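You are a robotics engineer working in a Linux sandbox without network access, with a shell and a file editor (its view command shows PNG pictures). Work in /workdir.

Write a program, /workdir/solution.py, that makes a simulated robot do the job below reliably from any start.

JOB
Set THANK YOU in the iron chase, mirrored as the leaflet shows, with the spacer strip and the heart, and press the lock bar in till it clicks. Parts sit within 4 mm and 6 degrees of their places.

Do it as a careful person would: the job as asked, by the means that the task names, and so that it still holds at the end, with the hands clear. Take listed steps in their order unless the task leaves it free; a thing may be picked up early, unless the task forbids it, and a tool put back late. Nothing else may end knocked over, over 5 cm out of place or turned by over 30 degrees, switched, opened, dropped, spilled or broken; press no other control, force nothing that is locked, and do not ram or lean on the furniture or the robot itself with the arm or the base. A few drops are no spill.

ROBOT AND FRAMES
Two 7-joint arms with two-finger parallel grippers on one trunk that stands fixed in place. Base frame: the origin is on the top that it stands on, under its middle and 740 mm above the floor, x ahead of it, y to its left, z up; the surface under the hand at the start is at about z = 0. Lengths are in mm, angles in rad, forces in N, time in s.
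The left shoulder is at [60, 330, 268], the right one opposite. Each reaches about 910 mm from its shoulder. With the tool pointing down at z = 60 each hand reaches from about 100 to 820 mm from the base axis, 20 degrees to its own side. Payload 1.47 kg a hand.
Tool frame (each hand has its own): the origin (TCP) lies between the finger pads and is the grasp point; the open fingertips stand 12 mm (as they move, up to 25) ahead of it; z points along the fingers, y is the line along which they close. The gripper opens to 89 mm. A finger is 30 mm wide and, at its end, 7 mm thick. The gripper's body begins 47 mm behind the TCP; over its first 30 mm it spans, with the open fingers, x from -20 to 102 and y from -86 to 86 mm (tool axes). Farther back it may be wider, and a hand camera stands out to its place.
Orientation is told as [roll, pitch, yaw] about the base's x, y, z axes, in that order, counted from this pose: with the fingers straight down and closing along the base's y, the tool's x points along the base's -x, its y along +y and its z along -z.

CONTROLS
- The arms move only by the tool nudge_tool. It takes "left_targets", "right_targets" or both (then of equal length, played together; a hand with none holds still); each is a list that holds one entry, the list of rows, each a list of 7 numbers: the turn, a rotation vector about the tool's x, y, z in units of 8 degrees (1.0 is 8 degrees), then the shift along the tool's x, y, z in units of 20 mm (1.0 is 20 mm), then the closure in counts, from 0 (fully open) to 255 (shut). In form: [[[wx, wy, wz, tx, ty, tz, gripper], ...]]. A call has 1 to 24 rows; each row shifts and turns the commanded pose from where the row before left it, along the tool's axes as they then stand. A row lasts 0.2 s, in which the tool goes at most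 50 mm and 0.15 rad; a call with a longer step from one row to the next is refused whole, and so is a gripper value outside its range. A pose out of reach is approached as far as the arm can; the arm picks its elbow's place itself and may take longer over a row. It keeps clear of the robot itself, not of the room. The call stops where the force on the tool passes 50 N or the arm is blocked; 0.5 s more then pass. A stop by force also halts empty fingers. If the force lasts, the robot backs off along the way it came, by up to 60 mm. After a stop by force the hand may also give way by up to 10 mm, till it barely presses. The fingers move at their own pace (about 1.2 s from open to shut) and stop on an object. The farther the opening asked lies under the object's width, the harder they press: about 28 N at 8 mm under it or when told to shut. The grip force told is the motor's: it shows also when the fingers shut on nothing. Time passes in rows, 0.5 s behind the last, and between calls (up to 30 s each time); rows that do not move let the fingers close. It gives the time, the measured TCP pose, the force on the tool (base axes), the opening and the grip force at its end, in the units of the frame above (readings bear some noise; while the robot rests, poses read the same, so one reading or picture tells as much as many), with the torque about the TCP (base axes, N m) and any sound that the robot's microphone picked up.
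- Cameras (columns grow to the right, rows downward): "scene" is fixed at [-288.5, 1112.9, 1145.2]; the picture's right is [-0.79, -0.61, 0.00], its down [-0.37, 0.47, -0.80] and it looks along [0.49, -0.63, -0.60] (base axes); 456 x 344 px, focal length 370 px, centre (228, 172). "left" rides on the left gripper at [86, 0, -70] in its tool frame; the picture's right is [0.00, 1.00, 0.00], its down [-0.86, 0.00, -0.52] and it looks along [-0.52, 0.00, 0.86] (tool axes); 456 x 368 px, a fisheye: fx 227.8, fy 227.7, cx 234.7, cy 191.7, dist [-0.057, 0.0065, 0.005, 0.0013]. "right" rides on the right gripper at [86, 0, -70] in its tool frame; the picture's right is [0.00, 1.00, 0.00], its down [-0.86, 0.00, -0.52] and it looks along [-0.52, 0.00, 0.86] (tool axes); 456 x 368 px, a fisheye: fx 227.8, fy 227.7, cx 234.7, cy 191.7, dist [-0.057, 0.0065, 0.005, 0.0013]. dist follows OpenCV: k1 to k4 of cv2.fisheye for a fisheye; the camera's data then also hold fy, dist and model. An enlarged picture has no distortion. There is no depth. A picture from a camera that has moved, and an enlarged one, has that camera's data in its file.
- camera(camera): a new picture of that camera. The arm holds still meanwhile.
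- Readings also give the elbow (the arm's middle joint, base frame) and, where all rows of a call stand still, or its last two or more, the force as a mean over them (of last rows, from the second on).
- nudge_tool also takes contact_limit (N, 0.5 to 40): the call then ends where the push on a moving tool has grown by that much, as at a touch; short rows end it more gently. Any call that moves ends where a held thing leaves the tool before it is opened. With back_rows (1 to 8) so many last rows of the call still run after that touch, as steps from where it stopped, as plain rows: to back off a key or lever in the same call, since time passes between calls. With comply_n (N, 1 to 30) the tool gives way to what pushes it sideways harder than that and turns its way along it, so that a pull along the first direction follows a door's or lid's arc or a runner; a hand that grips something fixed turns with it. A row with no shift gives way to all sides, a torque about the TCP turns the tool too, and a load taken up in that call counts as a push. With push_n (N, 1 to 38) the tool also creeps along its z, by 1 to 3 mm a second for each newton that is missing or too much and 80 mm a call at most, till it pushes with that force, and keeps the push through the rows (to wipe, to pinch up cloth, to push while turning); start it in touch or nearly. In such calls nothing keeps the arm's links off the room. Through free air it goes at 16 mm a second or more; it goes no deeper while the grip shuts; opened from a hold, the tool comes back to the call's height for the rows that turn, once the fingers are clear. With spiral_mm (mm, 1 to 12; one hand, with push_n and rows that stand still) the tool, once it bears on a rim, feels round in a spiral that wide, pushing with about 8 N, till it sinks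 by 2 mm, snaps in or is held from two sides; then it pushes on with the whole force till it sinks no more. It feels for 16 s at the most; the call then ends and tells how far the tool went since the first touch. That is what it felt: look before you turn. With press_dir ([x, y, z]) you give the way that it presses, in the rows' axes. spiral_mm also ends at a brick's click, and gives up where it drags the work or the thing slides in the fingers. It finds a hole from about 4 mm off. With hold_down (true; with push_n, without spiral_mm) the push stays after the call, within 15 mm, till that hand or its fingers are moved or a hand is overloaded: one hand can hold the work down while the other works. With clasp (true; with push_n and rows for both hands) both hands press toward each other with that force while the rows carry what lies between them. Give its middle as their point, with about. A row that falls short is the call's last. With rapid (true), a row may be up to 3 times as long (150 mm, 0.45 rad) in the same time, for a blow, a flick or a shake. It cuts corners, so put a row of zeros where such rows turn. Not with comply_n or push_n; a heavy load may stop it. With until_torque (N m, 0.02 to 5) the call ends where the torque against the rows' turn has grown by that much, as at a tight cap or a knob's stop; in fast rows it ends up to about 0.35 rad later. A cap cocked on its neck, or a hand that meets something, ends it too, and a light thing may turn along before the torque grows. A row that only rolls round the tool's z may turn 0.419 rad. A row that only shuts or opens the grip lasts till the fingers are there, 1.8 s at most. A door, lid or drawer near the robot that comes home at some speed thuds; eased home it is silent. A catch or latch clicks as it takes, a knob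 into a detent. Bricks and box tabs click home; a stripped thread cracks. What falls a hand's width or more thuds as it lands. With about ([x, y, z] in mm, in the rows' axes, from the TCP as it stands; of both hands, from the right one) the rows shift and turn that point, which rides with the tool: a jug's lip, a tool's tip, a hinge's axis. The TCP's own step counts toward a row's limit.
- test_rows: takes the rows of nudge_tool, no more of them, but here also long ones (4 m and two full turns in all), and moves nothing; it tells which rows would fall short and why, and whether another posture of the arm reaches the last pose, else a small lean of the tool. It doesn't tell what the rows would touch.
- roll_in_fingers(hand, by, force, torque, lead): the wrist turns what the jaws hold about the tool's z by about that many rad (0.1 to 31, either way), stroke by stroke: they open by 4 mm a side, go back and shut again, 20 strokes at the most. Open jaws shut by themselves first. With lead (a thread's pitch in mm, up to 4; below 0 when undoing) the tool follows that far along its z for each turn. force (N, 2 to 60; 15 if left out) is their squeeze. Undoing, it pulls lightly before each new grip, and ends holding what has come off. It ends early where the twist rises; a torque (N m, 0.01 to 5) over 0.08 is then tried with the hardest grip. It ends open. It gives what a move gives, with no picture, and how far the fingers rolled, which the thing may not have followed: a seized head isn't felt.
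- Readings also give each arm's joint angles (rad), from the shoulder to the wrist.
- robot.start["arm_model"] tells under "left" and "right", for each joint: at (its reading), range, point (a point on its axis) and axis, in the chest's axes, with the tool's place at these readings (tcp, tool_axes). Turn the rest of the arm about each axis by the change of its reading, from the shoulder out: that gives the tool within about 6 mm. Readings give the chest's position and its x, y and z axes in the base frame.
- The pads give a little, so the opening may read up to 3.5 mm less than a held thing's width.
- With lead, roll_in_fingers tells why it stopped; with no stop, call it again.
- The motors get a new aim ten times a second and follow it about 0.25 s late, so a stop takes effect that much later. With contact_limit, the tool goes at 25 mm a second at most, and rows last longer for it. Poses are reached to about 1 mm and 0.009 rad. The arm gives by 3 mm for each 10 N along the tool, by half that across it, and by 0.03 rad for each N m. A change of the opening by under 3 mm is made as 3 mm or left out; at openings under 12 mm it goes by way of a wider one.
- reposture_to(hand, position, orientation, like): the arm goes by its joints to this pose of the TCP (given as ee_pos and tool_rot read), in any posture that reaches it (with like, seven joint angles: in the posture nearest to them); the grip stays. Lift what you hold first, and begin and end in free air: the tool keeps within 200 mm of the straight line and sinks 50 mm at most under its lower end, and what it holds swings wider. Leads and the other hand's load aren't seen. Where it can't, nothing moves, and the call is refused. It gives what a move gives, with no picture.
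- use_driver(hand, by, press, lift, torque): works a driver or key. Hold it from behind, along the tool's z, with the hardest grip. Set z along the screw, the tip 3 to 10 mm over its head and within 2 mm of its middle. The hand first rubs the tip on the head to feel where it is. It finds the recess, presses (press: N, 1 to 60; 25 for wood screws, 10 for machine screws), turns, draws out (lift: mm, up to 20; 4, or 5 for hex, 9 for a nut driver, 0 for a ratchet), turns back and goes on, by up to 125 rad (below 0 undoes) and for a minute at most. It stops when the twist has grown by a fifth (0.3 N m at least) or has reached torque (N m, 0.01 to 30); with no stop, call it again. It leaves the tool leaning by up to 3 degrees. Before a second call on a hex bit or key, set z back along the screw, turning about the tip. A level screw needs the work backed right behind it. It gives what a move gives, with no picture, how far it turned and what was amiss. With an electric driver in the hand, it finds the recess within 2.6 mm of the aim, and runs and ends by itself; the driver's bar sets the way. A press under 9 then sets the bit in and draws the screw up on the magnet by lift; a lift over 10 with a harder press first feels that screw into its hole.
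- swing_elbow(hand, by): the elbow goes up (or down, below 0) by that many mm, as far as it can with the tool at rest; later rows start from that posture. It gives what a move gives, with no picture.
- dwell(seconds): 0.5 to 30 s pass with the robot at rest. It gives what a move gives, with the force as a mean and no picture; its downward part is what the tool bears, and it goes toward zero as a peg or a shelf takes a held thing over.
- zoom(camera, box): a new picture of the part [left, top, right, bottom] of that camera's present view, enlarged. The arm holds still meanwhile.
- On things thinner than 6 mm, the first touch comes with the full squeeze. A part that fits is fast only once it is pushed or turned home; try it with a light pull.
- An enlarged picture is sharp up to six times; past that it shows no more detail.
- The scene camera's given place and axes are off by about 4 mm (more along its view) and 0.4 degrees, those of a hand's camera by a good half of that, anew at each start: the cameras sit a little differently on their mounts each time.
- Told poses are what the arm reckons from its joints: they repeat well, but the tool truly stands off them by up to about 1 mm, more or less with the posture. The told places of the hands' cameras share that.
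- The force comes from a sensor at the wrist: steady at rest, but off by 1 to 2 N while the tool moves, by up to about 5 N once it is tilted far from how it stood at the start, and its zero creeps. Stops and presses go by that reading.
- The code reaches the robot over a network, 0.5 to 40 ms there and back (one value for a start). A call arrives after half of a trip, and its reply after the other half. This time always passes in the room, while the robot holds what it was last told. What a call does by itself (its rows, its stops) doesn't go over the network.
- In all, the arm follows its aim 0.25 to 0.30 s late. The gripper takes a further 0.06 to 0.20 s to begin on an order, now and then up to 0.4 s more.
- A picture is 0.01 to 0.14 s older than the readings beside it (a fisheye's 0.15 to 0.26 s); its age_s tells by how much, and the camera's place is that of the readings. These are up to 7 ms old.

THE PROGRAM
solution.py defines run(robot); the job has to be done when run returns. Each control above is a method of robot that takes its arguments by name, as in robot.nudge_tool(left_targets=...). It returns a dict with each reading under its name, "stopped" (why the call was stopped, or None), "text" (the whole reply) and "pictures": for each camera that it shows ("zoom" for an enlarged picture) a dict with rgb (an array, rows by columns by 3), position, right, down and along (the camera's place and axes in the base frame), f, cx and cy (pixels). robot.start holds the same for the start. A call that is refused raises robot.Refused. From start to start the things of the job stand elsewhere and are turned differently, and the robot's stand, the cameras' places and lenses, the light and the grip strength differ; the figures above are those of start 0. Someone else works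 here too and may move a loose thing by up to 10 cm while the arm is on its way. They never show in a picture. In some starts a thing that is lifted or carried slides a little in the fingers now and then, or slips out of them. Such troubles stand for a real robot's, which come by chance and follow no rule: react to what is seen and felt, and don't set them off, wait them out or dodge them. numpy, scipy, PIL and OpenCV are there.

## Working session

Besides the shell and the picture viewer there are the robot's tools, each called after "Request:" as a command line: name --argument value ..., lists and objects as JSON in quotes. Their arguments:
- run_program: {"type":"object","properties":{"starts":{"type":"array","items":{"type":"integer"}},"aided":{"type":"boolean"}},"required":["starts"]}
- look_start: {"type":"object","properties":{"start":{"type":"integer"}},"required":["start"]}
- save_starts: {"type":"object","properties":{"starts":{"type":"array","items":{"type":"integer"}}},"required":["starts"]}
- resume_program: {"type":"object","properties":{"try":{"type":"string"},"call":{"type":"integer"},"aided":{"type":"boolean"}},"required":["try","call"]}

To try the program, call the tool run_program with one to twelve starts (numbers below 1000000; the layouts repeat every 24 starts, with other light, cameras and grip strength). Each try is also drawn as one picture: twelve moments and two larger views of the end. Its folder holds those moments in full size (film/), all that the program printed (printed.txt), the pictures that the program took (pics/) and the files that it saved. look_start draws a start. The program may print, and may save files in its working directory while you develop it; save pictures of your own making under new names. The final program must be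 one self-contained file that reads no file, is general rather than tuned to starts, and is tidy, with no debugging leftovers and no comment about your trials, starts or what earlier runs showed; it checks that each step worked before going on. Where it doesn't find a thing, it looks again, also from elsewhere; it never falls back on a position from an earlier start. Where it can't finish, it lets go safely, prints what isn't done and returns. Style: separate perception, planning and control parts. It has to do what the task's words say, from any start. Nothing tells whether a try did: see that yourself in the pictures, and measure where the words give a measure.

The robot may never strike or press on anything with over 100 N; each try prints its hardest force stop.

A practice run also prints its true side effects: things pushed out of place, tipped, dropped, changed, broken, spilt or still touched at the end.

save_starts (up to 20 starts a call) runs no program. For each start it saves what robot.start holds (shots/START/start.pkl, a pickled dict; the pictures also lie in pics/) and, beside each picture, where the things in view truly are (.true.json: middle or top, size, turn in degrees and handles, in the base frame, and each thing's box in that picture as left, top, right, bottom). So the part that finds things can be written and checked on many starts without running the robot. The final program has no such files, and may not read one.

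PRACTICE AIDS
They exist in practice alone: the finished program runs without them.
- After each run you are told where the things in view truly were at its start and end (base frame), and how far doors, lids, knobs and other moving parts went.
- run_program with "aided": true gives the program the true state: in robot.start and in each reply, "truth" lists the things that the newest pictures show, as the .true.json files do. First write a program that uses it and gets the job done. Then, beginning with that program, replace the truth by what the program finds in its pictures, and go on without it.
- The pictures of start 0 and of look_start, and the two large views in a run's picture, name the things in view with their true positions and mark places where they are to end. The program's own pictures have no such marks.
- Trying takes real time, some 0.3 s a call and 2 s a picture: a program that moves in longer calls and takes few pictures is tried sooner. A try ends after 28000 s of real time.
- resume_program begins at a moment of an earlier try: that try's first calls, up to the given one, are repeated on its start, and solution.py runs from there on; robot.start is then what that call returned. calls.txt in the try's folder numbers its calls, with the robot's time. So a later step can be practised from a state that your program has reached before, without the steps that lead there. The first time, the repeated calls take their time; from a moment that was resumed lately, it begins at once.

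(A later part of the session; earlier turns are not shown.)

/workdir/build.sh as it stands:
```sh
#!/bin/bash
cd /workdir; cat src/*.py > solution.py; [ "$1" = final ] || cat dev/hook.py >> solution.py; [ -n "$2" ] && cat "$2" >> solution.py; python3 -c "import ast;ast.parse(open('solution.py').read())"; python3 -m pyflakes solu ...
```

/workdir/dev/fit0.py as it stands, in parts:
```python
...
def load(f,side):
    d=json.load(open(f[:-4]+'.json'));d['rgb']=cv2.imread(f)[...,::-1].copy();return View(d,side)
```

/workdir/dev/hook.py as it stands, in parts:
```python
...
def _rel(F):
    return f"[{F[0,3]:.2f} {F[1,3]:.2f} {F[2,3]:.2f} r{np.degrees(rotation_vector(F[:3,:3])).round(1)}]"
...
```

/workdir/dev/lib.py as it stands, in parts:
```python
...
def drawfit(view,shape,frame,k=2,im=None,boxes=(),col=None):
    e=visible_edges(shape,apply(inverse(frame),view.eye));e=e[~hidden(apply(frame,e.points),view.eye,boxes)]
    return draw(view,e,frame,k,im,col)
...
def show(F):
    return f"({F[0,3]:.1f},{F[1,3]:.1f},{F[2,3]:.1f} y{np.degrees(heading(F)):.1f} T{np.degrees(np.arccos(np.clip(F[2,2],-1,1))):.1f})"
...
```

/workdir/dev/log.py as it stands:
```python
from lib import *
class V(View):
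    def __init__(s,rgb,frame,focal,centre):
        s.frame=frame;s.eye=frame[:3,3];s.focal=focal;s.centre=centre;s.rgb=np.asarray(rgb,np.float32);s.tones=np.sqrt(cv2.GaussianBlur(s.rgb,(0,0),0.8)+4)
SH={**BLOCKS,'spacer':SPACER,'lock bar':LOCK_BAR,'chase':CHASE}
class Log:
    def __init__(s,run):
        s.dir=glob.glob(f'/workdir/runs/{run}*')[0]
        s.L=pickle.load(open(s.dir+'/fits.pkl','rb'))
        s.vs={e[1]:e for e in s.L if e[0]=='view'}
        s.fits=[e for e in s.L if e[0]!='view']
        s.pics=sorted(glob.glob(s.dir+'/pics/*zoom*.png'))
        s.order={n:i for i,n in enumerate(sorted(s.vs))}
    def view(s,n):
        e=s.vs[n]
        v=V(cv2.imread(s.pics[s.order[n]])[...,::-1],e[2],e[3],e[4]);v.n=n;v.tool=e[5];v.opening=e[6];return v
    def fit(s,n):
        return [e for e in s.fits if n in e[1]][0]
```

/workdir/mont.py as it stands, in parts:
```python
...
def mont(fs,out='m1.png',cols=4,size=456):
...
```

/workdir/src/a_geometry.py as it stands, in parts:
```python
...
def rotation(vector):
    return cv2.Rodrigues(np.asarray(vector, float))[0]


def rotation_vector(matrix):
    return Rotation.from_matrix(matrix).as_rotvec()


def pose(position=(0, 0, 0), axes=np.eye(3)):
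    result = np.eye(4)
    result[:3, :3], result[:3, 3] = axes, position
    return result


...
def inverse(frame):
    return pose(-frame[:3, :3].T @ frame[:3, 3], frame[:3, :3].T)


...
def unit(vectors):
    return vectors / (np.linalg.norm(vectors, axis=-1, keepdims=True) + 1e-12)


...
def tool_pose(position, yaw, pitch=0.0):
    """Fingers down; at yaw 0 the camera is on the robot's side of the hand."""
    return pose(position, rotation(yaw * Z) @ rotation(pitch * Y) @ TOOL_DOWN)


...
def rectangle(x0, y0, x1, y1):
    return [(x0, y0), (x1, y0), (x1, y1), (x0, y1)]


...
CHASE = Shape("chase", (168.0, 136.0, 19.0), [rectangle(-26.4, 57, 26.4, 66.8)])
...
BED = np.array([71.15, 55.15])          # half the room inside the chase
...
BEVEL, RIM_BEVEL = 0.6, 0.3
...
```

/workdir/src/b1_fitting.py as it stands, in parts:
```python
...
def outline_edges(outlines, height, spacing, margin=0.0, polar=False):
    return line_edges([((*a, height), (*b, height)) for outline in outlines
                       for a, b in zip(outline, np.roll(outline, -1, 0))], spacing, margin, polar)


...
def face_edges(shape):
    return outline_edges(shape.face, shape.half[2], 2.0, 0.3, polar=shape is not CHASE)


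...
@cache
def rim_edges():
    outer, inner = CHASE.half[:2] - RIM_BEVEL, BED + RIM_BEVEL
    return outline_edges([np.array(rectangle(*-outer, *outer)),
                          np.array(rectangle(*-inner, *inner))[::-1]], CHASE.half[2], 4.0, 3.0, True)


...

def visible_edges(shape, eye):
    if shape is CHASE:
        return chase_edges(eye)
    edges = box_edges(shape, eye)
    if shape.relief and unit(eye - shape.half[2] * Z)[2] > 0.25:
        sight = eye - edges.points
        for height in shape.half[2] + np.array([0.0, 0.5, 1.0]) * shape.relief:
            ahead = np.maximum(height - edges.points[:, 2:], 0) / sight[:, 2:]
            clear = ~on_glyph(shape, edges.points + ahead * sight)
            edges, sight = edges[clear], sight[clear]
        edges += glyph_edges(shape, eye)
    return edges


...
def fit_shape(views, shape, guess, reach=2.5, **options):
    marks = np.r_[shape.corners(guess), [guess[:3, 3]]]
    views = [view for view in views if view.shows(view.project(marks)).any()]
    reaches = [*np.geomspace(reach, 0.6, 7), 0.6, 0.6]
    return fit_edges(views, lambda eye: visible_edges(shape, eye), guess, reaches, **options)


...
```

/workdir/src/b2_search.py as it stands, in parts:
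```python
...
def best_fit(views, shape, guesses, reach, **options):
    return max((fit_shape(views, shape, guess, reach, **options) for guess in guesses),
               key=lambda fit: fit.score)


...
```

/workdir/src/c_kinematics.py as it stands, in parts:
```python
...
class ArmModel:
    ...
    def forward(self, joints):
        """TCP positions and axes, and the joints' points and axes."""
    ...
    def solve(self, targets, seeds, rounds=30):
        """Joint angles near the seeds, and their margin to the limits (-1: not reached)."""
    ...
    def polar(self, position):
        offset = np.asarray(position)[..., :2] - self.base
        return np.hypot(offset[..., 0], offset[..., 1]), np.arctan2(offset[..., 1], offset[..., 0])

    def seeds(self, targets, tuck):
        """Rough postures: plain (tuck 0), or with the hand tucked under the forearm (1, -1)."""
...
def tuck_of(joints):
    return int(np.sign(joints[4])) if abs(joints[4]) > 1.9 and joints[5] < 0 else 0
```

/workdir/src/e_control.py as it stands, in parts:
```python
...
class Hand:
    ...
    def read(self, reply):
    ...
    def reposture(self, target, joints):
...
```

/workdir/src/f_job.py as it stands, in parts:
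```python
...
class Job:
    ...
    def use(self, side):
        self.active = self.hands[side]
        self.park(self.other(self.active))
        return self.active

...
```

View /workdir/m1.png

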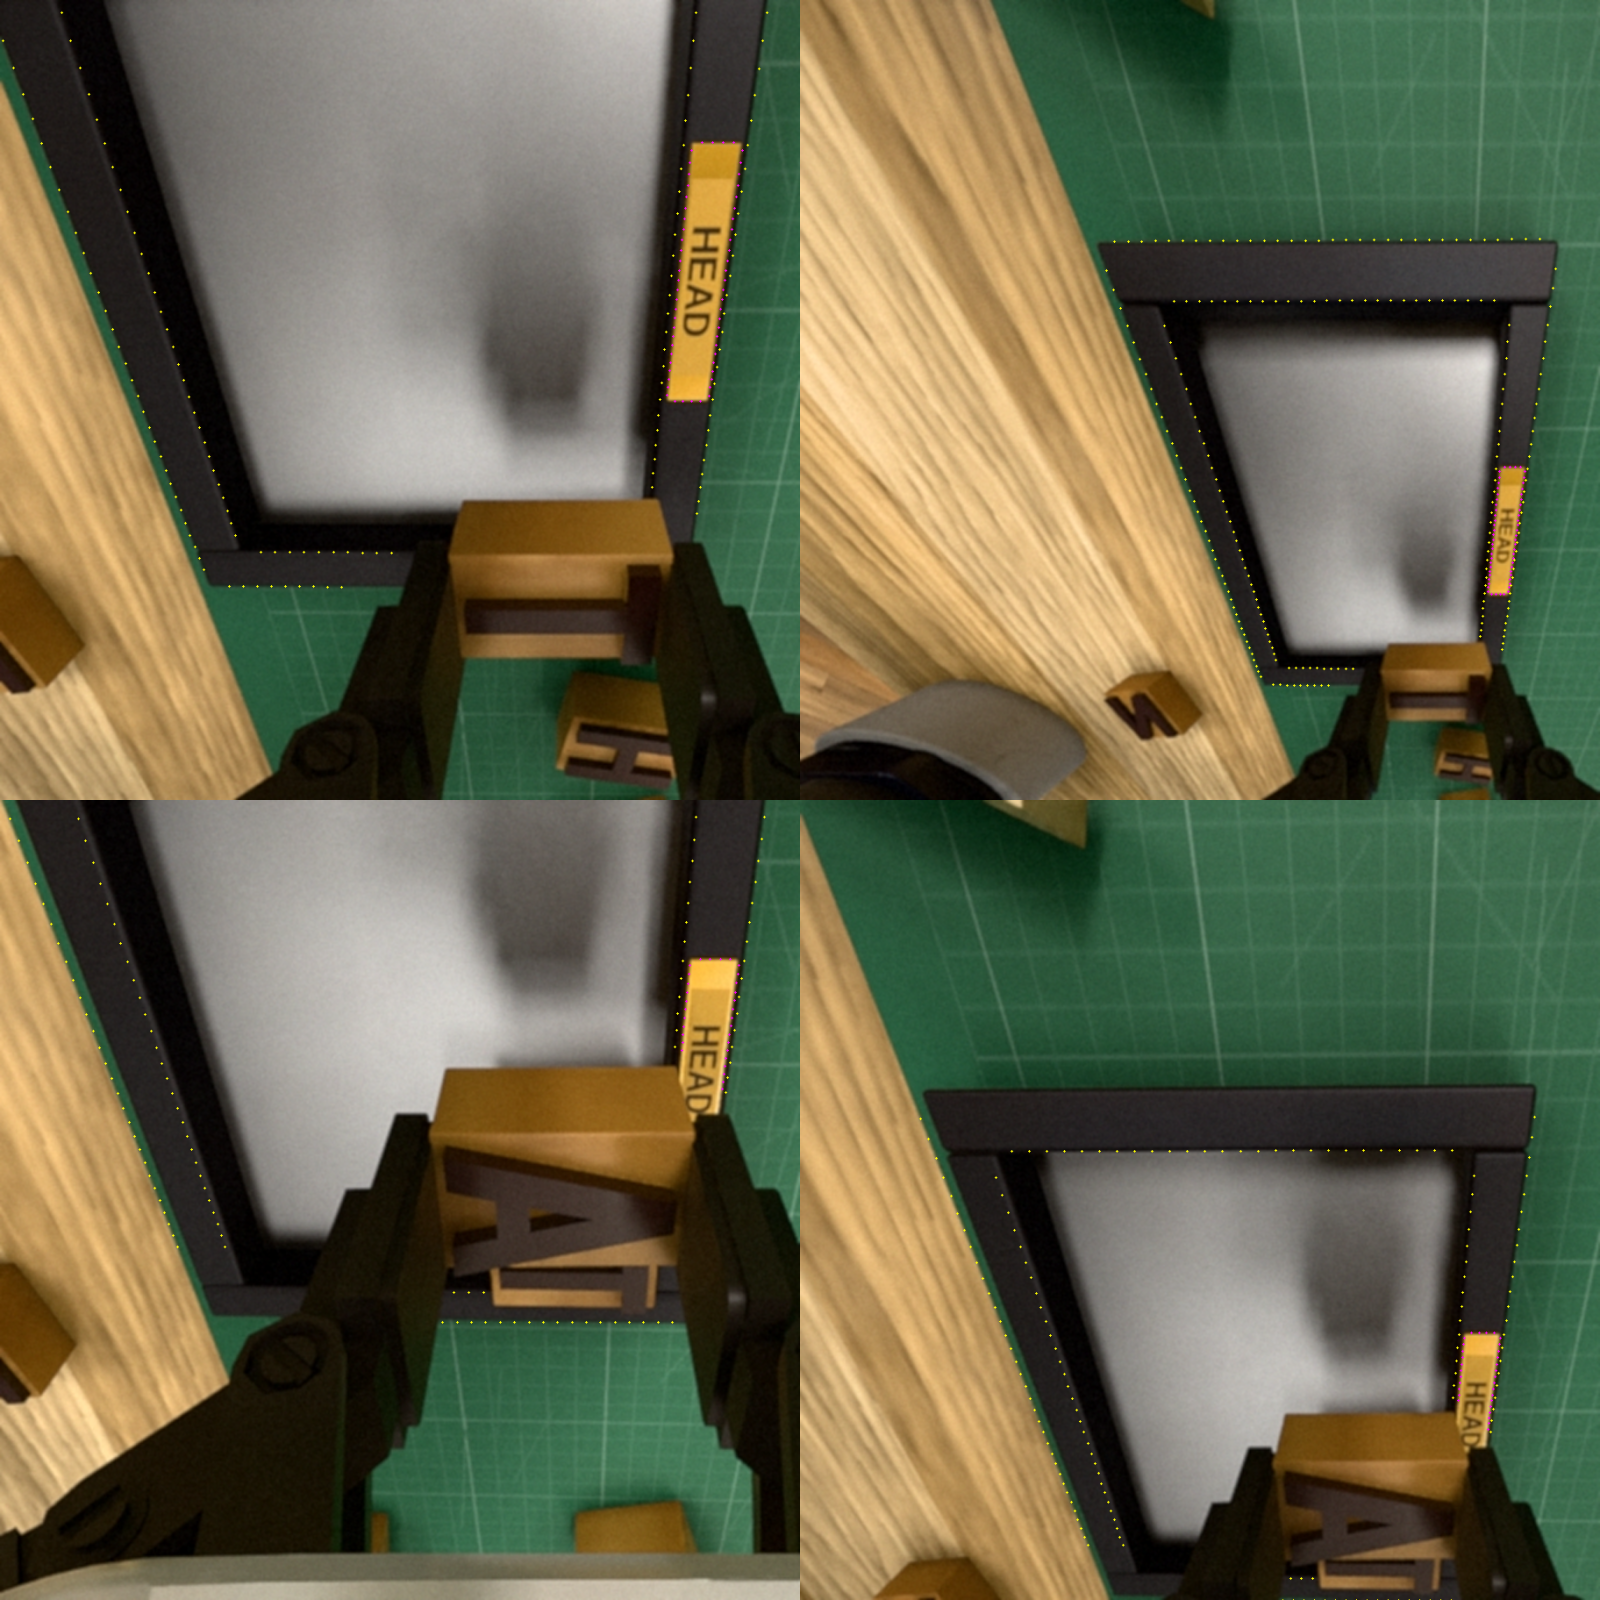

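```bash
cd /workdir && python3 - <<'EOF'
import re
p='src/b1_fitting.py';s=open(p).read()
old=s[s.index("@cache\ndef rim_edges():"):s.index("def visible_edges(")]
new='''@cache
def wall_edges(inner):
    """The top and the foot of the chase's outer or inner walls."""
    half = BED + RIM_BEVEL if inner else CHASE.half[:2] - RIM_BEVEL
    outline = np.array(rectangle(*-half, *half))[::-1 if inner else 1]
    return [outline_edges([outline], height, 3.0, 3.0, True)
            for height in (CHASE.half[2], -CHASE.half[2] + RIM_BEVEL)]


def chase_edges(eye):
    """The chase is darker than what lies behind it, and its rim brighter than its walls."""
    edges = face_edges(CHASE)
    for inner in (False, True):
        top, foot = wall_edges(inner)
        lean = (np.cross(top.tangents, Z) * unit(eye - top.points)).sum(1)
        edges += top[lean < -0.15 * inner] + replace(top, tangents=-top.tangents)[lean > 0.08]
        if not inner:
            edges += foot[lean > 0]
    return edges


'''
open(p,'w').write(s.replace(old,new))
EOF
cd dev && cat > t5.py <<'EOF'
from log import *
l=Log('011_start0')
good=pose((294.6,148.4,16.3),rotation(np.radians(-90.3)*Z))
seen=set()
for k,ns,name,F,sc,g,bx in l.fits:
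    if k!='chase': continue
    vs=[l.view(m) for m in ns]
    key=tuple((vs[0].eye/5).round())
    if key in seen: continue
    seen.add(key)
    f=fit_shape(vs,CHASE,good,2.0,boxes=bx,slack=(5,5,3,.04,.04,.1))
    f2=fit_shape(vs,CHASE,good,2.0,boxes=bx,slack=(5,5,.1,.001,.001,.1))
    print(ns,vs[0].eye.round(),f'{f.score:.2f}',f.count,_rel(inverse(good)@f.frame) if 0 else (inverse(good)@f.frame)[:3,3],np.degrees(rotation_vector((inverse(good)@f.frame)[:3,:3])),'|',f'{f2.score:.2f}',(inverse(good)@f2.frame)[:3,3])
EOF
python3 t5.py
```

```text
[35, 36] [320. 180. 160.] 0.82 585 [-0.27  0.37  0.02] [ 0.28  0.16 -0.02] | 0.80 [-0.34  0.47 -0.05]
[61, 62] [328. 179. 157.] 0.75 579 [-0.39  0.57 -0.05] [ 0.23  0.19 -0.05] | 0.74 [-0.47  0.67 -0.07]
[87, 88] [327. 177. 158.] 0.75 577 [-0.13 -0.01  0.05] [0.26 0.13 0.11] | 0.74 [-0.22  0.07 -0.05]
[107, 108] [327. 205. 155.] 0.79 482 [-0.02  0.05  0.05] [ 0.53  0.14 -0.05] | 0.76 [-0.08  0.27 -0.07]
[203, 204] [318. 239. 161.] 0.87 395 [-0.83  1.28  0.1 ] [0.16 0.38 0.02] | 0.84 [-0.88  1.37  0.07]
[207, 208] [333. 233. 158.] 0.49 390 [-0.12 -0.16  0.36] [0.22 0.23 0.35] | 0.47 [-0.12 -0.24  0.06]
[229, 230] [332. 232. 157.] 0.80 377 [-0.73  0.79  0.17] [0.23 0.12 0.24] | 0.79 [-0.7   0.86  0.07]
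[273, 274] [331. 232. 158.] 0.81 387 [-1.33  1.34  0.34] [0.16 0.09 0.09] | 0.81 [-1.18  1.34  0.15]
[295, 296] [332. 233. 156.] 0.61 382 [-1.2   1.4   1.14] [-1.89  0.16  0.14] | 0.80 [-1.19  1.26  0.14]
[357, 358] [332.  93. 154.] 0.37 426 [ 0.04  0.23 -0.24] [-0.26  2.22 -1.2 ] | 0.29 [ 0.7   0.17 -0.05]
[361, 362] [350.  93. 146.] 0.30 398 [ 0.53 -0.38 -2.74] [-1.6  -0.88 -0.51] | 0.25 [-0.53  0.62 -0.06]
[365, 366] [326.  94. 156.] 0.61 441 [ 0.84  5.01 -0.53] [-10.88   0.81   0.02] | 0.60 [ 0.53  1.53 -0.04]
[383, 384] [326. 296. 159.] 0.85 343 [-1.27  0.76 -0.16] [0.11 0.27 0.17] | 0.82 [-1.16  0.77 -0.09]
[405, 406] [326. 293. 154.] 0.85 338 [-0.99  0.37 -0.46] [0.04 0.28 0.14] | 0.78 [-0.95  0.4  -0.17]
[427, 428] [328. 292. 155.] 0.85 337 [-1.   0.5 -0.3] [-0.01  0.28  0.11] | 0.80 [-0.93  0.5  -0.12]
[517, 518] [292. 235. 151.] 0.65 351 [-0.5   0.69 -1.76] [ 0.14 -0.14  0.31] | 0.57 [-0.52  1.52 -0.05]
[546, 547] [289. 233. 153.] 0.25 334 [-0.62 -1.04  1.05] [0.87 0.5  0.28] | 0.21 [-0.7 -0.   0. ]
[728, 729] [287. 233. 151.] 0.89 340 [-0.94  0.84  0.14] [1.55 0.02 0.15] | 0.78 [-0.94  1.46  0.23]
```

```bash
cd /workdir/dev && python3 -c "
from log import *
l=Log('011_start0')
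good=pose((294.6,148.4,16.3),rotation(np.radians(-90.3)*Z))
ims=[]
for n in (358,366,547):
    k,ns,name,F,sc,g,bx=l.fit(n)
    vs=[l.view(m) for m in ns]
    f=best_fit(vs,CHASE,[good@pose((x,y,0)) for x in (-4,-2,0,2,4) for y in (-2,0,2)],2.0,boxes=bx,slack=(5,5,1,.01,.01,.1))
    print(f.score,show(f.frame))
    for v in vs: ims.append(drawfit(v,CHASE,f.frame,2,boxes=bx))
mont(ims,'/workdir/m1.png',3,620)
"
```

```text
0.768083171522713 (296.8,152.0,16.9 y-90.1 T1.0)
0.8583837567360725 (295.9,152.9,16.5 y-90.2 T0.9)
0.8796177301500548 (296.7,149.1,16.3 y-90.1 T1.4)
```

View /workdir/m1.png

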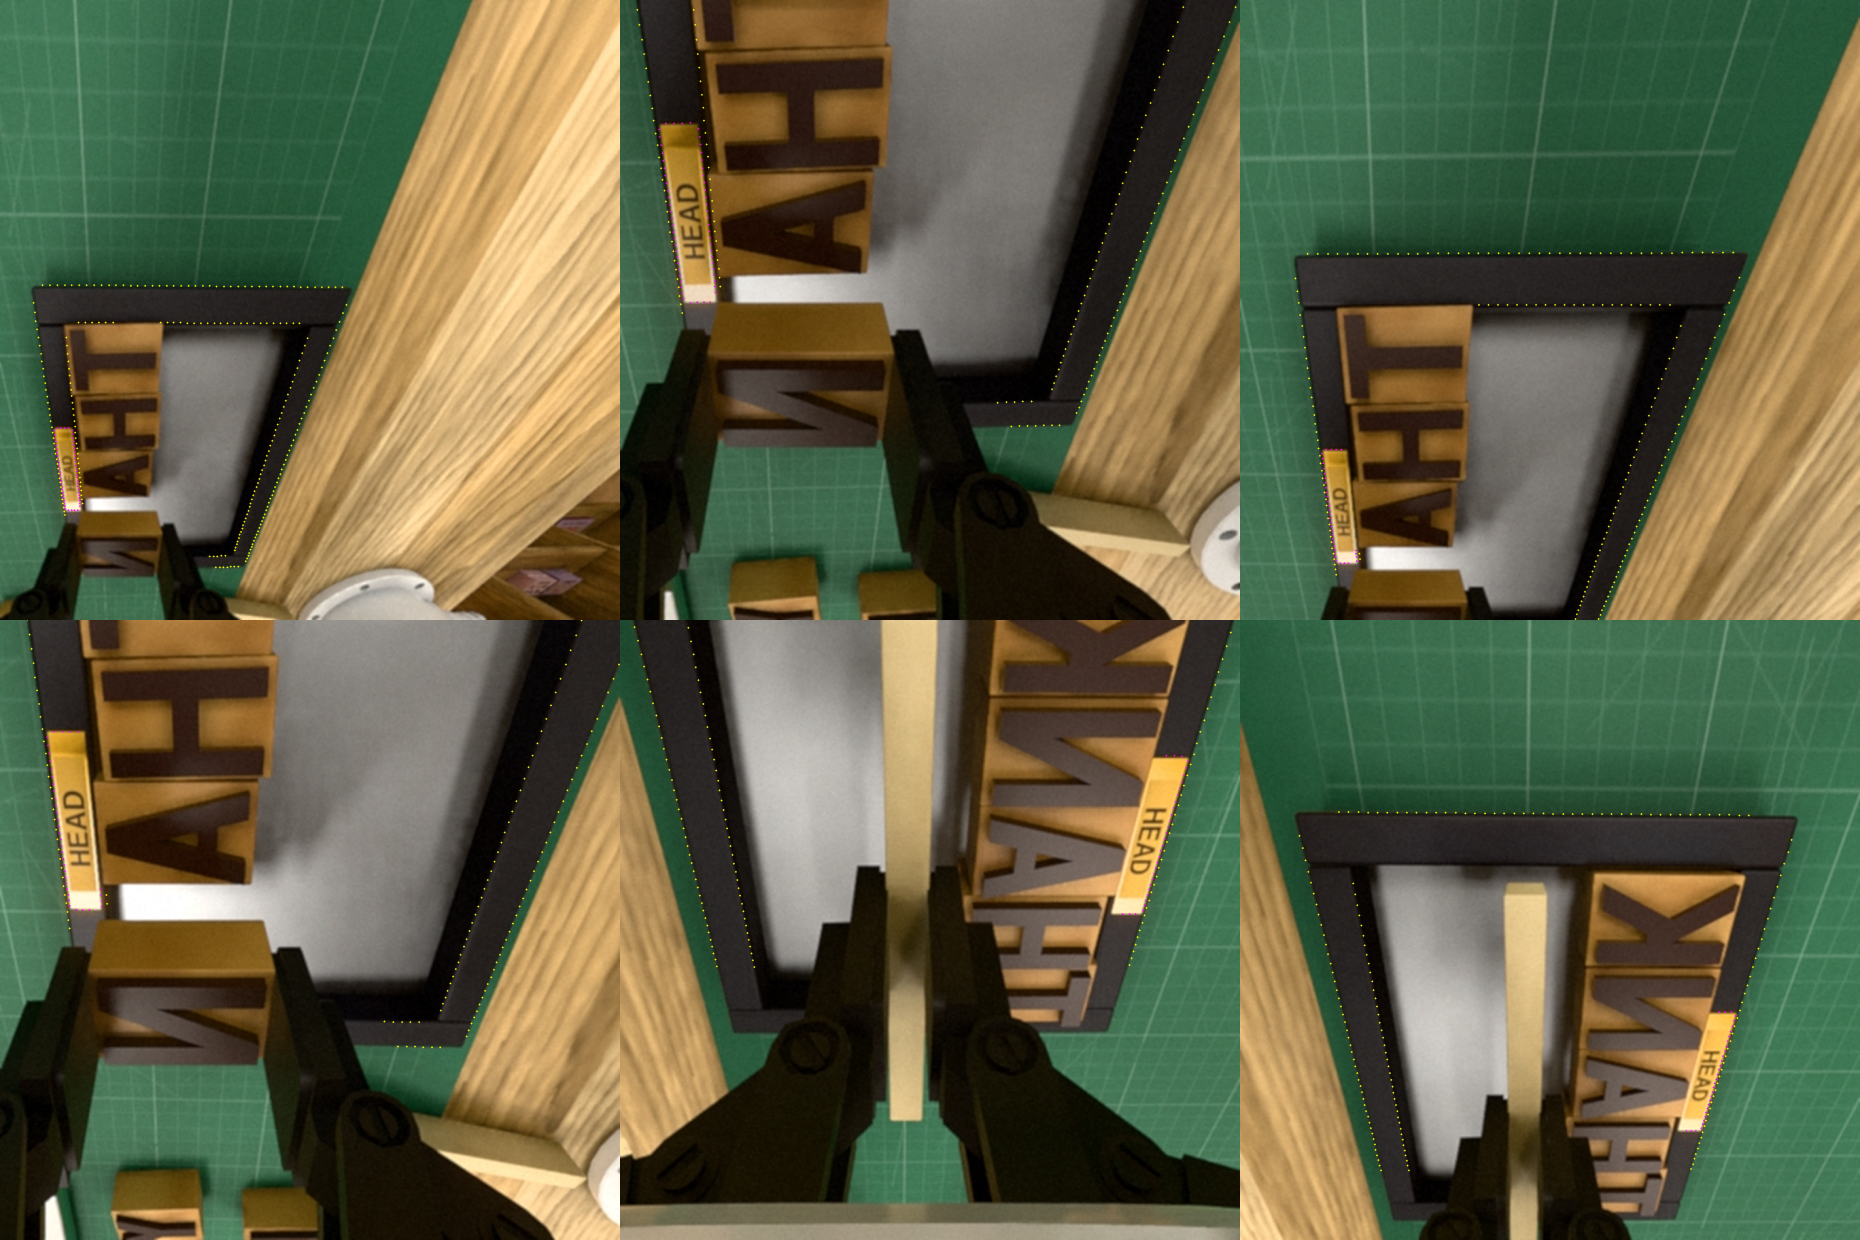

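```bash
cd /workdir && grep -n "spacer\|chase 0" runs/011_start0/printed.txt | sed -n '20,48p' | cut -c1-170; sed -n '519,522p' runs/011_start0/calls.txt | cut -c1-400; tail -12 runs/011_start0/printed.txt | cut -c1-200
```

```text
140:#406 600s chase 0.88 222 (295.0,149.3,15.8 y-90.2 T0.3) true(295,150,18.0 y-90 T0) [0.29 -0.38 -0.31 r[-0.1 -0.  -0. ]]
149:#428 639s chase 0.88 224 (295.1,149.4,16.0 y-90.2 T0.3) true(295,150,18.0 y-90 T0) [-0.02 0.12 0.17 r[-0.   0.  -0.1]]
158:#450 678s chase 0.89 224 (295.5,149.6,15.9 y-90.2 T0.3) true(295,150,18.0 y-90 T0) [-0.24 0.35 -0.05 r[ 0.1 -0.   0. ]]
166:#472 717s chase 0.89 221 (295.5,149.5,16.0 y-90.2 T0.3) true(295,150,18.0 y-90 T0) [0.14 0.03 0.02 r[-0.  0.  0.]]
174:#494 756s chase 0.89 225 (295.5,149.2,15.8 y-90.1 T0.3) true(295,150,18.0 y-90 T0) [0.25 -0.00 -0.18 r[ 0. -0.  0.]]
177:#508 782s measure spacer True 0.81 (206.8,305.4,19.9 y157.0 T6.2) true(206,304,17.0 y157 T7) vs guess [-0.21 1.61 1.90 r[-0.9  5.9  2.5]]
178:#508 782s PICK spacer right cost 0.0 open 23.0 tuck 0 grasp [-0.   0.  22.5] [-1.  0.  0.] goal False
179:#516 794s held spacer 0.27 [-0.35 0.58 0.42 r[-0.3  4.3 -0.6]] w9.2
180:#518 794s chase 0.59 272 (295.5,148.6,15.4 y-90.3 T0.9) true(295,150,18.0 y-90 T0) [0.56 0.01 -0.40 r[ 0.7  0.3 -0.2]]
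182:Again: the spacer met something on its way down.
183:#524 802s held spacer 0.88 [1.99 0.00 -1.84 r[-0.2  0.4  0.6]] w9.2
185:#526 806s release spacer [149.05 70.29 -1.90 r[-0.6  0.6 89.9]] F [-1.1 -0.2  2. ]
186:#536 830s measure spacer True 0.94 (376.9,-0.7,18.8 y-0.2 T0.0) true(373,-1,17.0 y0 T0) vs guess [1.83 -0.40 -1.64 r[ 0.2  0.3 -0.1]]
187:#536 830s PICK spacer left cost 0.0 open 23.0 tuck 0 grasp [-0.   0.  22.5] [-1.  0.  0.] goal False
188:#545 846s held spacer 0.98 [0.40 0.20 -2.32 r[ 0.  -0.7 -0.2]] w8.8
189:#547 846s chase 0.84 268 (296.6,148.6,16.3 y-90.1 T1.5) true(295,150,18.0 y-90 T0) [0.20 0.45 -0.78 r[ 0.5  0.1 -0.1]]
191:Again: the spacer met something on its way down.
192:#554 861s held spacer 0.91 [0.00 -0.42 0.32 r[0.2 0.2 0.2]] w8.8
194:#556 866s release spacer [147.98 70.05 -4.18 r[-1.   1.2 89.9]] F [-0.2  0.7  1. ]
195:#562 871s measure spacer True 0.94 (375.1,-0.0,18.0 y-0.4 T0.4) true(372,0,17.0 y0 T0) vs guess [-0.00 -0.52 0.31 r[ 0.1 -0.2 -0.3]]
196:#562 871s PICK spacer left cost 0.0 open 23.0 tuck 0 grasp [-0.   0.  22.5] [-1.  0.  0.] goal False
197:#571 888s held spacer 0.95 [-0.35 0.17 0.05 r[ 0.1 -0.3 -0.3]] w8.8
198:#573 888s chase 0.85 264 (296.3,148.9,16.8 y-90.1 T1.4) true(295,150,18.0 y-90 T0) [-0.38 -0.33 0.54 r[-0.1 -0.1 -0. ]]
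200:Again: the spacer met something on its way down.
201:#580 902s held spacer 0.91 [0.58 -0.42 0.02 r[0.2 0.2 0.3]] w8.8
203:#582 907s release spacer [148.67 69.96 -4.44 r[-1.2  1.  89.9]] F [-0.3  0.3  0.6]
204:#588 912s measure spacer True 0.95 (374.7,0.2,18.2 y-0.3 T0.5) true(371,0,17.0 y0 T0) vs guess [0.05 0.02 0.31 r[ 0.4 -0.4 -0.1]]
205:#588 912s PICK spacer left cost 0.0 open 23.0 tuck 0 grasp [-0.   0.  22.5] [-1.  0.  0.] goal False
206:#597 929s held spacer 0.94 [-0.16 0.36 -0.53 r[-0.1 -0.5 -0.3]] w8.8
519 802.1 s zoom
520 802.2 s zoom
521 804.4 s nudge_tool
522 806.1 s nudge_tool
#738 1150s release spacer [147.55 71.24 -2.51 r[-0.8  1.2 90.3]] F [-0.4  0.2  0.3]
#744 1155s measure spacer True 0.95 (375.7,0.7,18.5 y0.0 T0.3) true(372,1,17.0 y0 T0) vs guess [0.54 -0.42 -0.76 r[-0.1 -0.2 -0.2]]
#744 1155s PICK spacer left cost 0.0 open 23.0 tuck 0 grasp [-0.   0.  22.5] [-1.  0.  0.] goal False
#753 1172s held spacer 0.98 [-0.72 0.04 -1.23 r[ 0.1 -0.4 -0.2]] w8.8
#755 1172s chase 0.85 264 (295.7,148.6,16.7 y-90.1 T1.2) true(295,150,18.0 y-90 T0) [0.19 0.08 0.19 r[-0.1  0.  -0. ]]
#757 1175s   ! nudge_tool ['left_targets'] stopped in row 6 (left hand): the force on the tool changed by as much as was asked; the commanded pose now lies on the row's line, as far along as the tool 
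Again: the spacer met something on its way down.
#762 1186s held spacer 0.93 [0.14 -0.31 0.41 r[0.1 0.2 0.1]] w8.8
#764 1190s   ! nudge_tool ['left_targets'] stopped in row 7 (left hand): the force on the tool changed by as much as was asked; the commanded pose now lies on the row's line, as far along as the tool 
#764 1190s release spacer [148.44 70.44 -4.05 r[-0.7  0.9 90.5]] F [0.  0.1 0.3]
Not done: the spacer is not set.
#769 1203s real 1195 cpu 58
```

```bash
cd /workdir && python3 -c "
import pickle,json,numpy as np
np.set_printoptions(precision=2,suppress=True)
s=pickle.load(open('shots/0/start.pkl','rb'))
print(np.array(s['arm_model']['left']['range']))
import glob
t=json.load(open(glob.glob('shots/0/*scene.true.json')[0] if glob.glob('shots/0/*scene.true.json') else glob.glob('shots/0/**/*scene.true.json',recursive=True)[0]))
t=t if isinstance(t,list) else list(t.values())[0]
for e in t: print({k:v for k,v in e.items() if k!='box'})
" | cut -c1-250
```

```text
[[-3.05  3.05]
 [-2.02  2.06]
 [-3.05  3.05]
 [-0.05  3.16]
 [-3.05  3.05]
 [-1.66  3.11]
 [-3.05  3.05]]Traceback (most recent call last):
  File "<string>", line 9, in <module>
    for e in t: print({k:v for k,v in e.items() if k!='box'})
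             ^
TypeError: 'float' object is not iterable
```

```bash
cd /workdir/dev && cat > t6.py <<'EOF'
from log import *
import re
for run in sys.argv[1:]:
  l=Log(run)
  for line in open(l.dir+'/printed.txt'):
    m=re.match(r'#(\d+) \S+ (measure (.+?) True|chase) (0\.\d+).*? \((.+?),(.+?),(.+?) y(.+?) T(.+?)\) true\((.+?),(.+?),(.+?) y',line)
    if not m: continue
    n=int(m[1]);p=np.array([float(m[i]) for i in (5,6,7)]);t=np.array([float(m[i]) for i in (10,11,12)])
    if float(m[4])<.75: continue
    T=l.vs[n][5]
    print(n,(m[3] or 'chase').ljust(6),m[4],'tool',T[:3,3].round(),f'yaw {np.degrees(np.arctan2(-T[0,1],T[1,1])):.0f}','err base',p-t,'tool',T[:3,:3].T@(p-t),'T',m[9])
EOF
python3 t6.py 011 | awk 'NR<=12 || NR%3==0'
```

```text
28 T      0.95 tool [489. 337.  98.] yaw -113 err base [-0.8 -1.3 -1.4] tool [-1.52 -0.26  1.38] T 0.5
53 T      0.94 tool [429.   0.  97.] yaw -0 err base [ 1.2 -0.4 -1.6] tool [-1.21 -0.4   1.59] T 0.6
79 T      0.92 tool [426.  -0.  99.] yaw 0 err base [ 1.   0.1 -1.5] tool [-1.    0.09  1.5 ] T 0.5
88 chase  0.76 tool [327.  93.  84.] yaw -90 err base [-0.4 -1.5 -1.7] tool [-1.52 -0.38  1.69] T 0.3
95 T      0.89 tool [329.  88.  86.] yaw -90 err base [-0.6 -1.5 -1.8] tool [-1.52 -0.6   1.78] T 1.0
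99 H      0.90 tool [346.  -1. 102.] yaw 79 err base [ 0.3  1.5 -1.6] tool [-1.53  0.03  1.6 ] T 0.4
108 chase  0.79 tool [327. 121.  81.] yaw -90 err base [-0.4 -1.6 -1.7] tool [-1.61 -0.4   1.69] T 0.6
115 H      0.90 tool [328. 118.  90.] yaw -90 err base [-0.4 -1.6 -1.4] tool [-1.59 -0.41  1.41] T 0.3
120 A      0.83 tool [171. 474.  93.] yaw 21 err base [2.7 2.1 0.1] tool [-3.22  0.99  0.6 ] T 14.4
195 A      0.89 tool [173. 517.  90.] yaw 116 err base [-1.2  1.2 -1.3] tool [-1.94  0.53  0.74] T 18.3
221 A      0.93 tool [375.   0.  98.] yaw -0 err base [3.7 0.  0.3] tool [-3.7   0.02 -0.3 ] T 0.8
243 A      0.92 tool [376.   0.  98.] yaw 0 err base [3.6 0.  0.3] tool [-3.6   0.   -0.29] T 0.9
309 A      0.93 tool [376.  -0.  98.] yaw -1 err base [ 3.6 -0.5  0.3] tool [-3.6  -0.47 -0.32] T 0.9
350 N      0.92 tool [138.  35.  89.] yaw -172 err base [-0.1  0.5 -1.4] tool [-0.02 -0.51  1.4 ] T 1.1
397 K      0.96 tool [373.   0.  97.] yaw -0 err base [ 2.1 -0.9  0.6] tool [-2.11 -0.89 -0.59] T 0.6
428 chase  0.88 tool [328. 208.  82.] yaw -91 err base [ 0.1 -0.6 -2. ] tool [-0.61  0.1   2.  ] T 0.3
463 K      0.96 tool [373.   0.  95.] yaw 0 err base [2.9 0.1 0.3] tool [-2.9   0.1  -0.33] T 0.5
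494 chase  0.89 tool [328. 208.  81.] yaw -90 err base [ 0.5 -0.8 -2.2] tool [-0.81  0.49  2.2 ] T 0.3
536 spacer 0.94 tool [375.  -1.  99.] yaw -0 err base [3.9 0.3 1.8] tool [-3.91  0.29 -1.77] T 0.0
573 chase  0.85 tool [291. 149.  78.] yaw -90 err base [ 1.3 -1.1 -1.2] tool [-1.09  1.27  1.24] T 1.4
614 spacer 0.95 tool [375.   0.  96.] yaw -0 err base [ 2.9 -0.   1.3] tool [-2.89  0.01 -1.33] T 0.4
651 chase  0.84 tool [290. 149.  79.] yaw -90 err base [ 0.8 -1.4 -1.3] tool [-1.4   0.78  1.32] T 1.3
692 spacer 0.96 tool [374.   0.  96.] yaw 0 err base [3.7 0.1 1.3] tool [-3.7   0.09 -1.29] T 0.4
729 chase  0.84 tool [290. 148.  78.] yaw -90 err base [ 0.6 -1.2 -1.5] tool [-1.2   0.55  1.52] T 1.3
```

```bash
cd /workdir && cat > dev/x_repost.py <<'EOF'

def run(robot):
    job=Job(robot); hand=job.use('right'); m=hand.model
    rng=np.random.default_rng(1)
    def target(r,az,yaw,z,tuck):
        T=tool_pose((*(m.base+r*np.array([np.cos(az),np.sin(az)])),z),yaw)
        j,mg=m.solve(T[None],m.seeds(T[None],tuck))
        return T,j[0],mg[0]
    def dev(j0,j1):
        t=np.linspace(0,1,21)[:,None];p=m.forward(j0+t*(j1-j0))[0]
        d=unit(p[-1]-p[0]);s=np.clip((p-p[0])@d,0,np.linalg.norm(p[-1]-p[0]))
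        return np.linalg.norm(p-p[0]-s[:,None]*d,axis=1).max(),min(p[0,2],p[-1,2])-p[:,2].min()
    n=0
    while n<60:
        now=tuck_of(hand.joints); tuck=0 if now else rng.choice([1,-1])
        az0=m.polar(hand.pose[:3,3])[1]
        r=rng.uniform(140,260) if tuck else rng.uniform(200,400)
        T,j,mg=target(r,np.clip(az0+rng.uniform(-.8,.8),-1.2,.5),rng.uniform(-np.pi,np.pi),200,tuck)
        if mg<.1 or tuck_of(j)!=tuck: continue
        n+=1;j0=hand.joints.copy();ok=hand.reposture(T,j)
        print('R',int(ok),now,tuck,round(r),np.round(dev(j0,j)),j0.round(1),j.round(1),'got' if ok and abs(hand.joints-j).max()<.4 else (hand.joints.round(1) if ok else ''))
EOF
./build.sh final dev/x_repost.py
```

```text
1861 solution.py
```

Request:
run_program --starts '[0]'

```text
start 0: the program ran to its end; ended at 268 s after 62 calls; force stops 0; side effects: none; picture: runs/012_start0/film.png
truly, at the start (base frame, mm): iron chase middle [295.0, 150.0, 18.0], turned -90.0 degrees; letter t block middle [494.0, 337.0, 20.0], turned -112.0 degrees; letter h block middle [349.0, -5.0, 20.0], turned -102.0 degrees; letter a block middle [195.0, 473.0, 16.0], turned -158.0 degrees; letter n block middle [137.0, 35.0, 12.0], turned -172.0 degrees; letter k block middle [221.0, 561.0, 20.0], turned 134.0 degrees; letter y block middle [339.0, 359.0, 20.0], turned -84.0 degrees; letter o block middle [416.0, 303.0, 20.0], turned -75.0 degrees; letter u block middle [238.0, -94.0, 20.0], turned -6.0 degrees; heart block middle [357.0, -91.0, 20.0], turned -75.0 degrees; spacer strip middle [207.0, 305.0, 17.0], turned 158.0 degrees; lock bar middle [399.0, 413.0, 16.0], turned 89.0 degrees; letter l block middle [360.0, 510.0, 20.0], turned -100.0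 degrees; green work mat middle [360.0, 150.0, 4.0], turned -90.0 degrees; letter e block middle [275.0, 370.0, 20.0], turned -86.0 degrees; wood type leaflet middle [634.0, 340.0, 133.0], turned -90.0 degrees
truly, at the end (base frame, mm): iron chase middle [295.0, 150.0, 18.0], turned -90.0 degrees; letter t block middle [494.0, 337.0, 20.0], turned -112.0 degrees; letter h block middle [349.0, -5.0, 20.0], turned -102.0 degrees; letter a block middle [195.0, 473.0, 16.0], turned -158.0 degrees; letter n block middle [137.0, 35.0, 12.0], turned -172.0 degrees; letter k block middle [221.0, 561.0, 20.0], turned 134.0 degrees; letter y block middle [339.0, 359.0, 20.0], turned -84.0 degrees; letter o block middle [416.0, 303.0, 20.0], turned -75.0 degrees; letter u block middle [238.0, -94.0, 20.0], turned -6.0 degrees; heart block middle [357.0, -91.0, 20.0], turned -75.0 degrees; spacer strip middle [207.0, 305.0, 17.0], turned 158.0 degrees; lock bar middle [399.0, 413.0, 16.0], turned 89.0 degrees; letter l block middle [360.0, 510.0, 20.0], turned -100.0 degrees
 1.3  0.4] [-0.3 -0.7 -0.5  2.6  2.8 -1.2 -0.1] 
R 1 0 -1 220 [279.   3.] [-1.1 -1.  -0.   2.8 -0.   1.3  0.4] [-2.2 -0.5  0.8  2.5 -2.8 -1.1 -2.2] got
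R 1 -1 0 368 [224.   0.] [-2.1 -0.4  0.7  2.4 -2.8 -1.1 -2.2] [-0.3 -0.3 -0.5  2.4 -0.2  1.  -2.9] got
R 1 0 1 184 [202.   3.] [-0.3 -0.4 -0.5  2.4 -0.2  1.  -2.9] [-0.2 -0.6 -0.6  2.6  2.8 -1.1  1.3] got
R 0 1 0 257 [256.   1.] [-0.2 -0.6 -0.6  2.6  2.8 -1.1  1.2] [-1.7 -0.8  0.4  2.7  0.3  1.2  2.8] 
R 1 1 0 315 [262.   2.] [-0.2 -0.6 -0.6  2.6  2.8 -1.1  1.2] [-0.4 -0.5  0.   2.6  0.   1.1  1. ] got
R 1 0 1 235 [246.   2.] [-0.4 -0.5  0.   2.6  0.   1.1  1. ] [ 1.1 -0.4 -0.8  2.4  2.8 -1.1 -0.1] got
R 1 1 0 384 [214.   1.] [ 1.  -0.4 -0.8  2.4  2.8 -1.1 -0.2] [ 0.4 -0.3 -0.1  2.4 -0.   1.  -2.8] got
R 0 0 -1 199 [227.   0.] [ 0.4 -0.3 -0.1  2.4 -0.   1.  -2.8] [-1.2 -0.6  0.7  2.5 -2.8 -1.1  1.5] 
R 1 0 1 201 [208.   1.] [ 0.4 -0.3 -0.1  2.4 -0.   1.  -2.8] [ 1.5 -0.5 -0.7  2.5  2.8 -1.1  2.4] got
R 1 1 0 354 [204.   2.] [ 1.4 -0.5 -0.6  2.5  2.8 -1.1  2.3] [ 0.5 -0.4  0.   2.5  0.   1.  -0.4] got
R 1 0 1 188 [211.   1.] [ 0.5 -0.4  0.   2.5  0.   1.  -0.4] [ 1.2 -0.6 -0.6  2.6  2.8 -1.1 -1.4] got
R 1 1 0 225 [267.   3.] [ 1.1 -0.6 -0.6  2.6  2.8 -1.1 -1.4] [ 0.5 -0.9  0.   2.8  0.   1.2 -0.7] got
R 1 0 -1 187 [281.   3.] [ 0.5 -0.9  0.   2.8  0.   1.2 -0.7] [-0.9 -0.6  0.6  2.6 -2.8 -1.1 -2.7] got
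R 1 -1 0 278 [249.   3.] [-0.8 -0.6  0.6  2.6 -2.8 -1.1 -2.6] [ 0.4 -0.7  0.1  2.7  0.1  1.1  2.8] got
R 1 0 -1 203 [250.   3.] [ 0.4 -0.7  0.1  2.7  0.1  1.1  2.8] [-0.8 -0.5  0.7  2.5 -2.8 -1.1  0.3] got
R 1 -1 0 388 [227.   0.] [-0.8 -0.5  0.7  2.5 -2.8 -1.1  0.3] [-0.3 -0.2  0.   2.4  0.   1.  -0.2] got
R 1 0 -1 231 [211.   1.] [-0.3 -0.2  0.1  2.4  0.   1.  -0.2] [-1.6 -0.4  0.8  2.4 -2.8 -1.1 -1.9] got
R 1 -1 0 276 [247.   3.] [-1.5 -0.4  0.8  2.4 -2.8 -1.1 -1.8] [-0.7 -0.7  0.   2.7  0.   1.1  2.4] got
R 1 0 1 199 [277.   2.] [-0.7 -0.7  0.   2.7  0.   1.1  2.4] [ 1.1 -0.6 -0.7  2.5  2.8 -1.1  2. ] got
R 1 1 0 350 [207.   1.] [ 1.  -0.5 -0.6  2.5  2.8 -1.1  1.9] [-0.  -0.4  0.   2.5  0.   1.  -1.3] got
R 1 0 1 249 [274.   1.] [-0.  -0.4 -0.   2.5 -0.   1.  -1.3] [ 0.3 -0.4 -0.9  2.4  2.8 -1.1  0.9] got
R 1 1 0 400 [221.   1.] [ 0.3 -0.4 -0.9  2.4  2.8 -1.1  0.9] [-1.2 -0.2  0.   2.3  0.   1.  -0.2] got
R 1 0 1 237 [209.   1.] [-1.2 -0.2 -0.   2.3 -0.   1.  -0.2] [ 0.1 -0.4 -0.8  2.4  2.8 -1.1  0.4] got
R 1 1 0 352 [221.   2.] [ 0.1 -0.4 -0.8  2.4  2.8 -1.1  0.4] [-1.2 -0.4  0.   2.5  0.   1.   2.3] got
```

```bash
cd /workdir && grep -c "R 1" runs/012_start0/printed.txt; grep "R 0" runs/012_start0/printed.txt; grep "R 1" runs/012_start0/printed.txt | grep -v got
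```

```text
56
R 0 0 -1 166 [207.   2.] [ 0.5 -0.5  0.   2.6  0.   1.   1.5] [-0.4 -0.7  0.6  2.6 -2.8 -1.1 -2.1] 
R 0 0 1 155 [264.   3.] [-1.1 -1.  -0.   2.8 -0.   1.3  0.4] [-0.3 -0.7 -0.5  2.6  2.8 -1.2 -0.1] 
R 0 1 0 257 [256.   1.] [-0.2 -0.6 -0.6  2.6  2.8 -1.1  1.2] [-1.7 -0.8  0.4  2.7  0.3  1.2  2.8] 
R 0 0 -1 199 [227.   0.] [ 0.4 -0.3 -0.1  2.4 -0.   1.  -2.8] [-1.2 -0.6  0.7  2.5 -2.8 -1.1  1.5] 
```

```bash
cd /workdir/dev && python3 -c "
from log import *
l=Log('011_start0')
ims=[]
for n in (214,65,228,516):
    k,ns,name,F,sc,g,bx=l.fit(n)
    for m in ns: ims.append(drawfit(l.view(m),SH[name],F,2,boxes=bx))
    print(n,sc,fit_shape([l.view(m) for m in ns],SH[name],g,boxes=bx).score)
mont(ims,'/workdir/m1.png',3,520)
"
```

```text
214 0.21681434139141229 0.8374665889521201
65 0.32087664793955606 0.8222693326964607
228 0.8754601151924534 0.8753107847181374
516 0.27250489154604 0.7810347733707091
```

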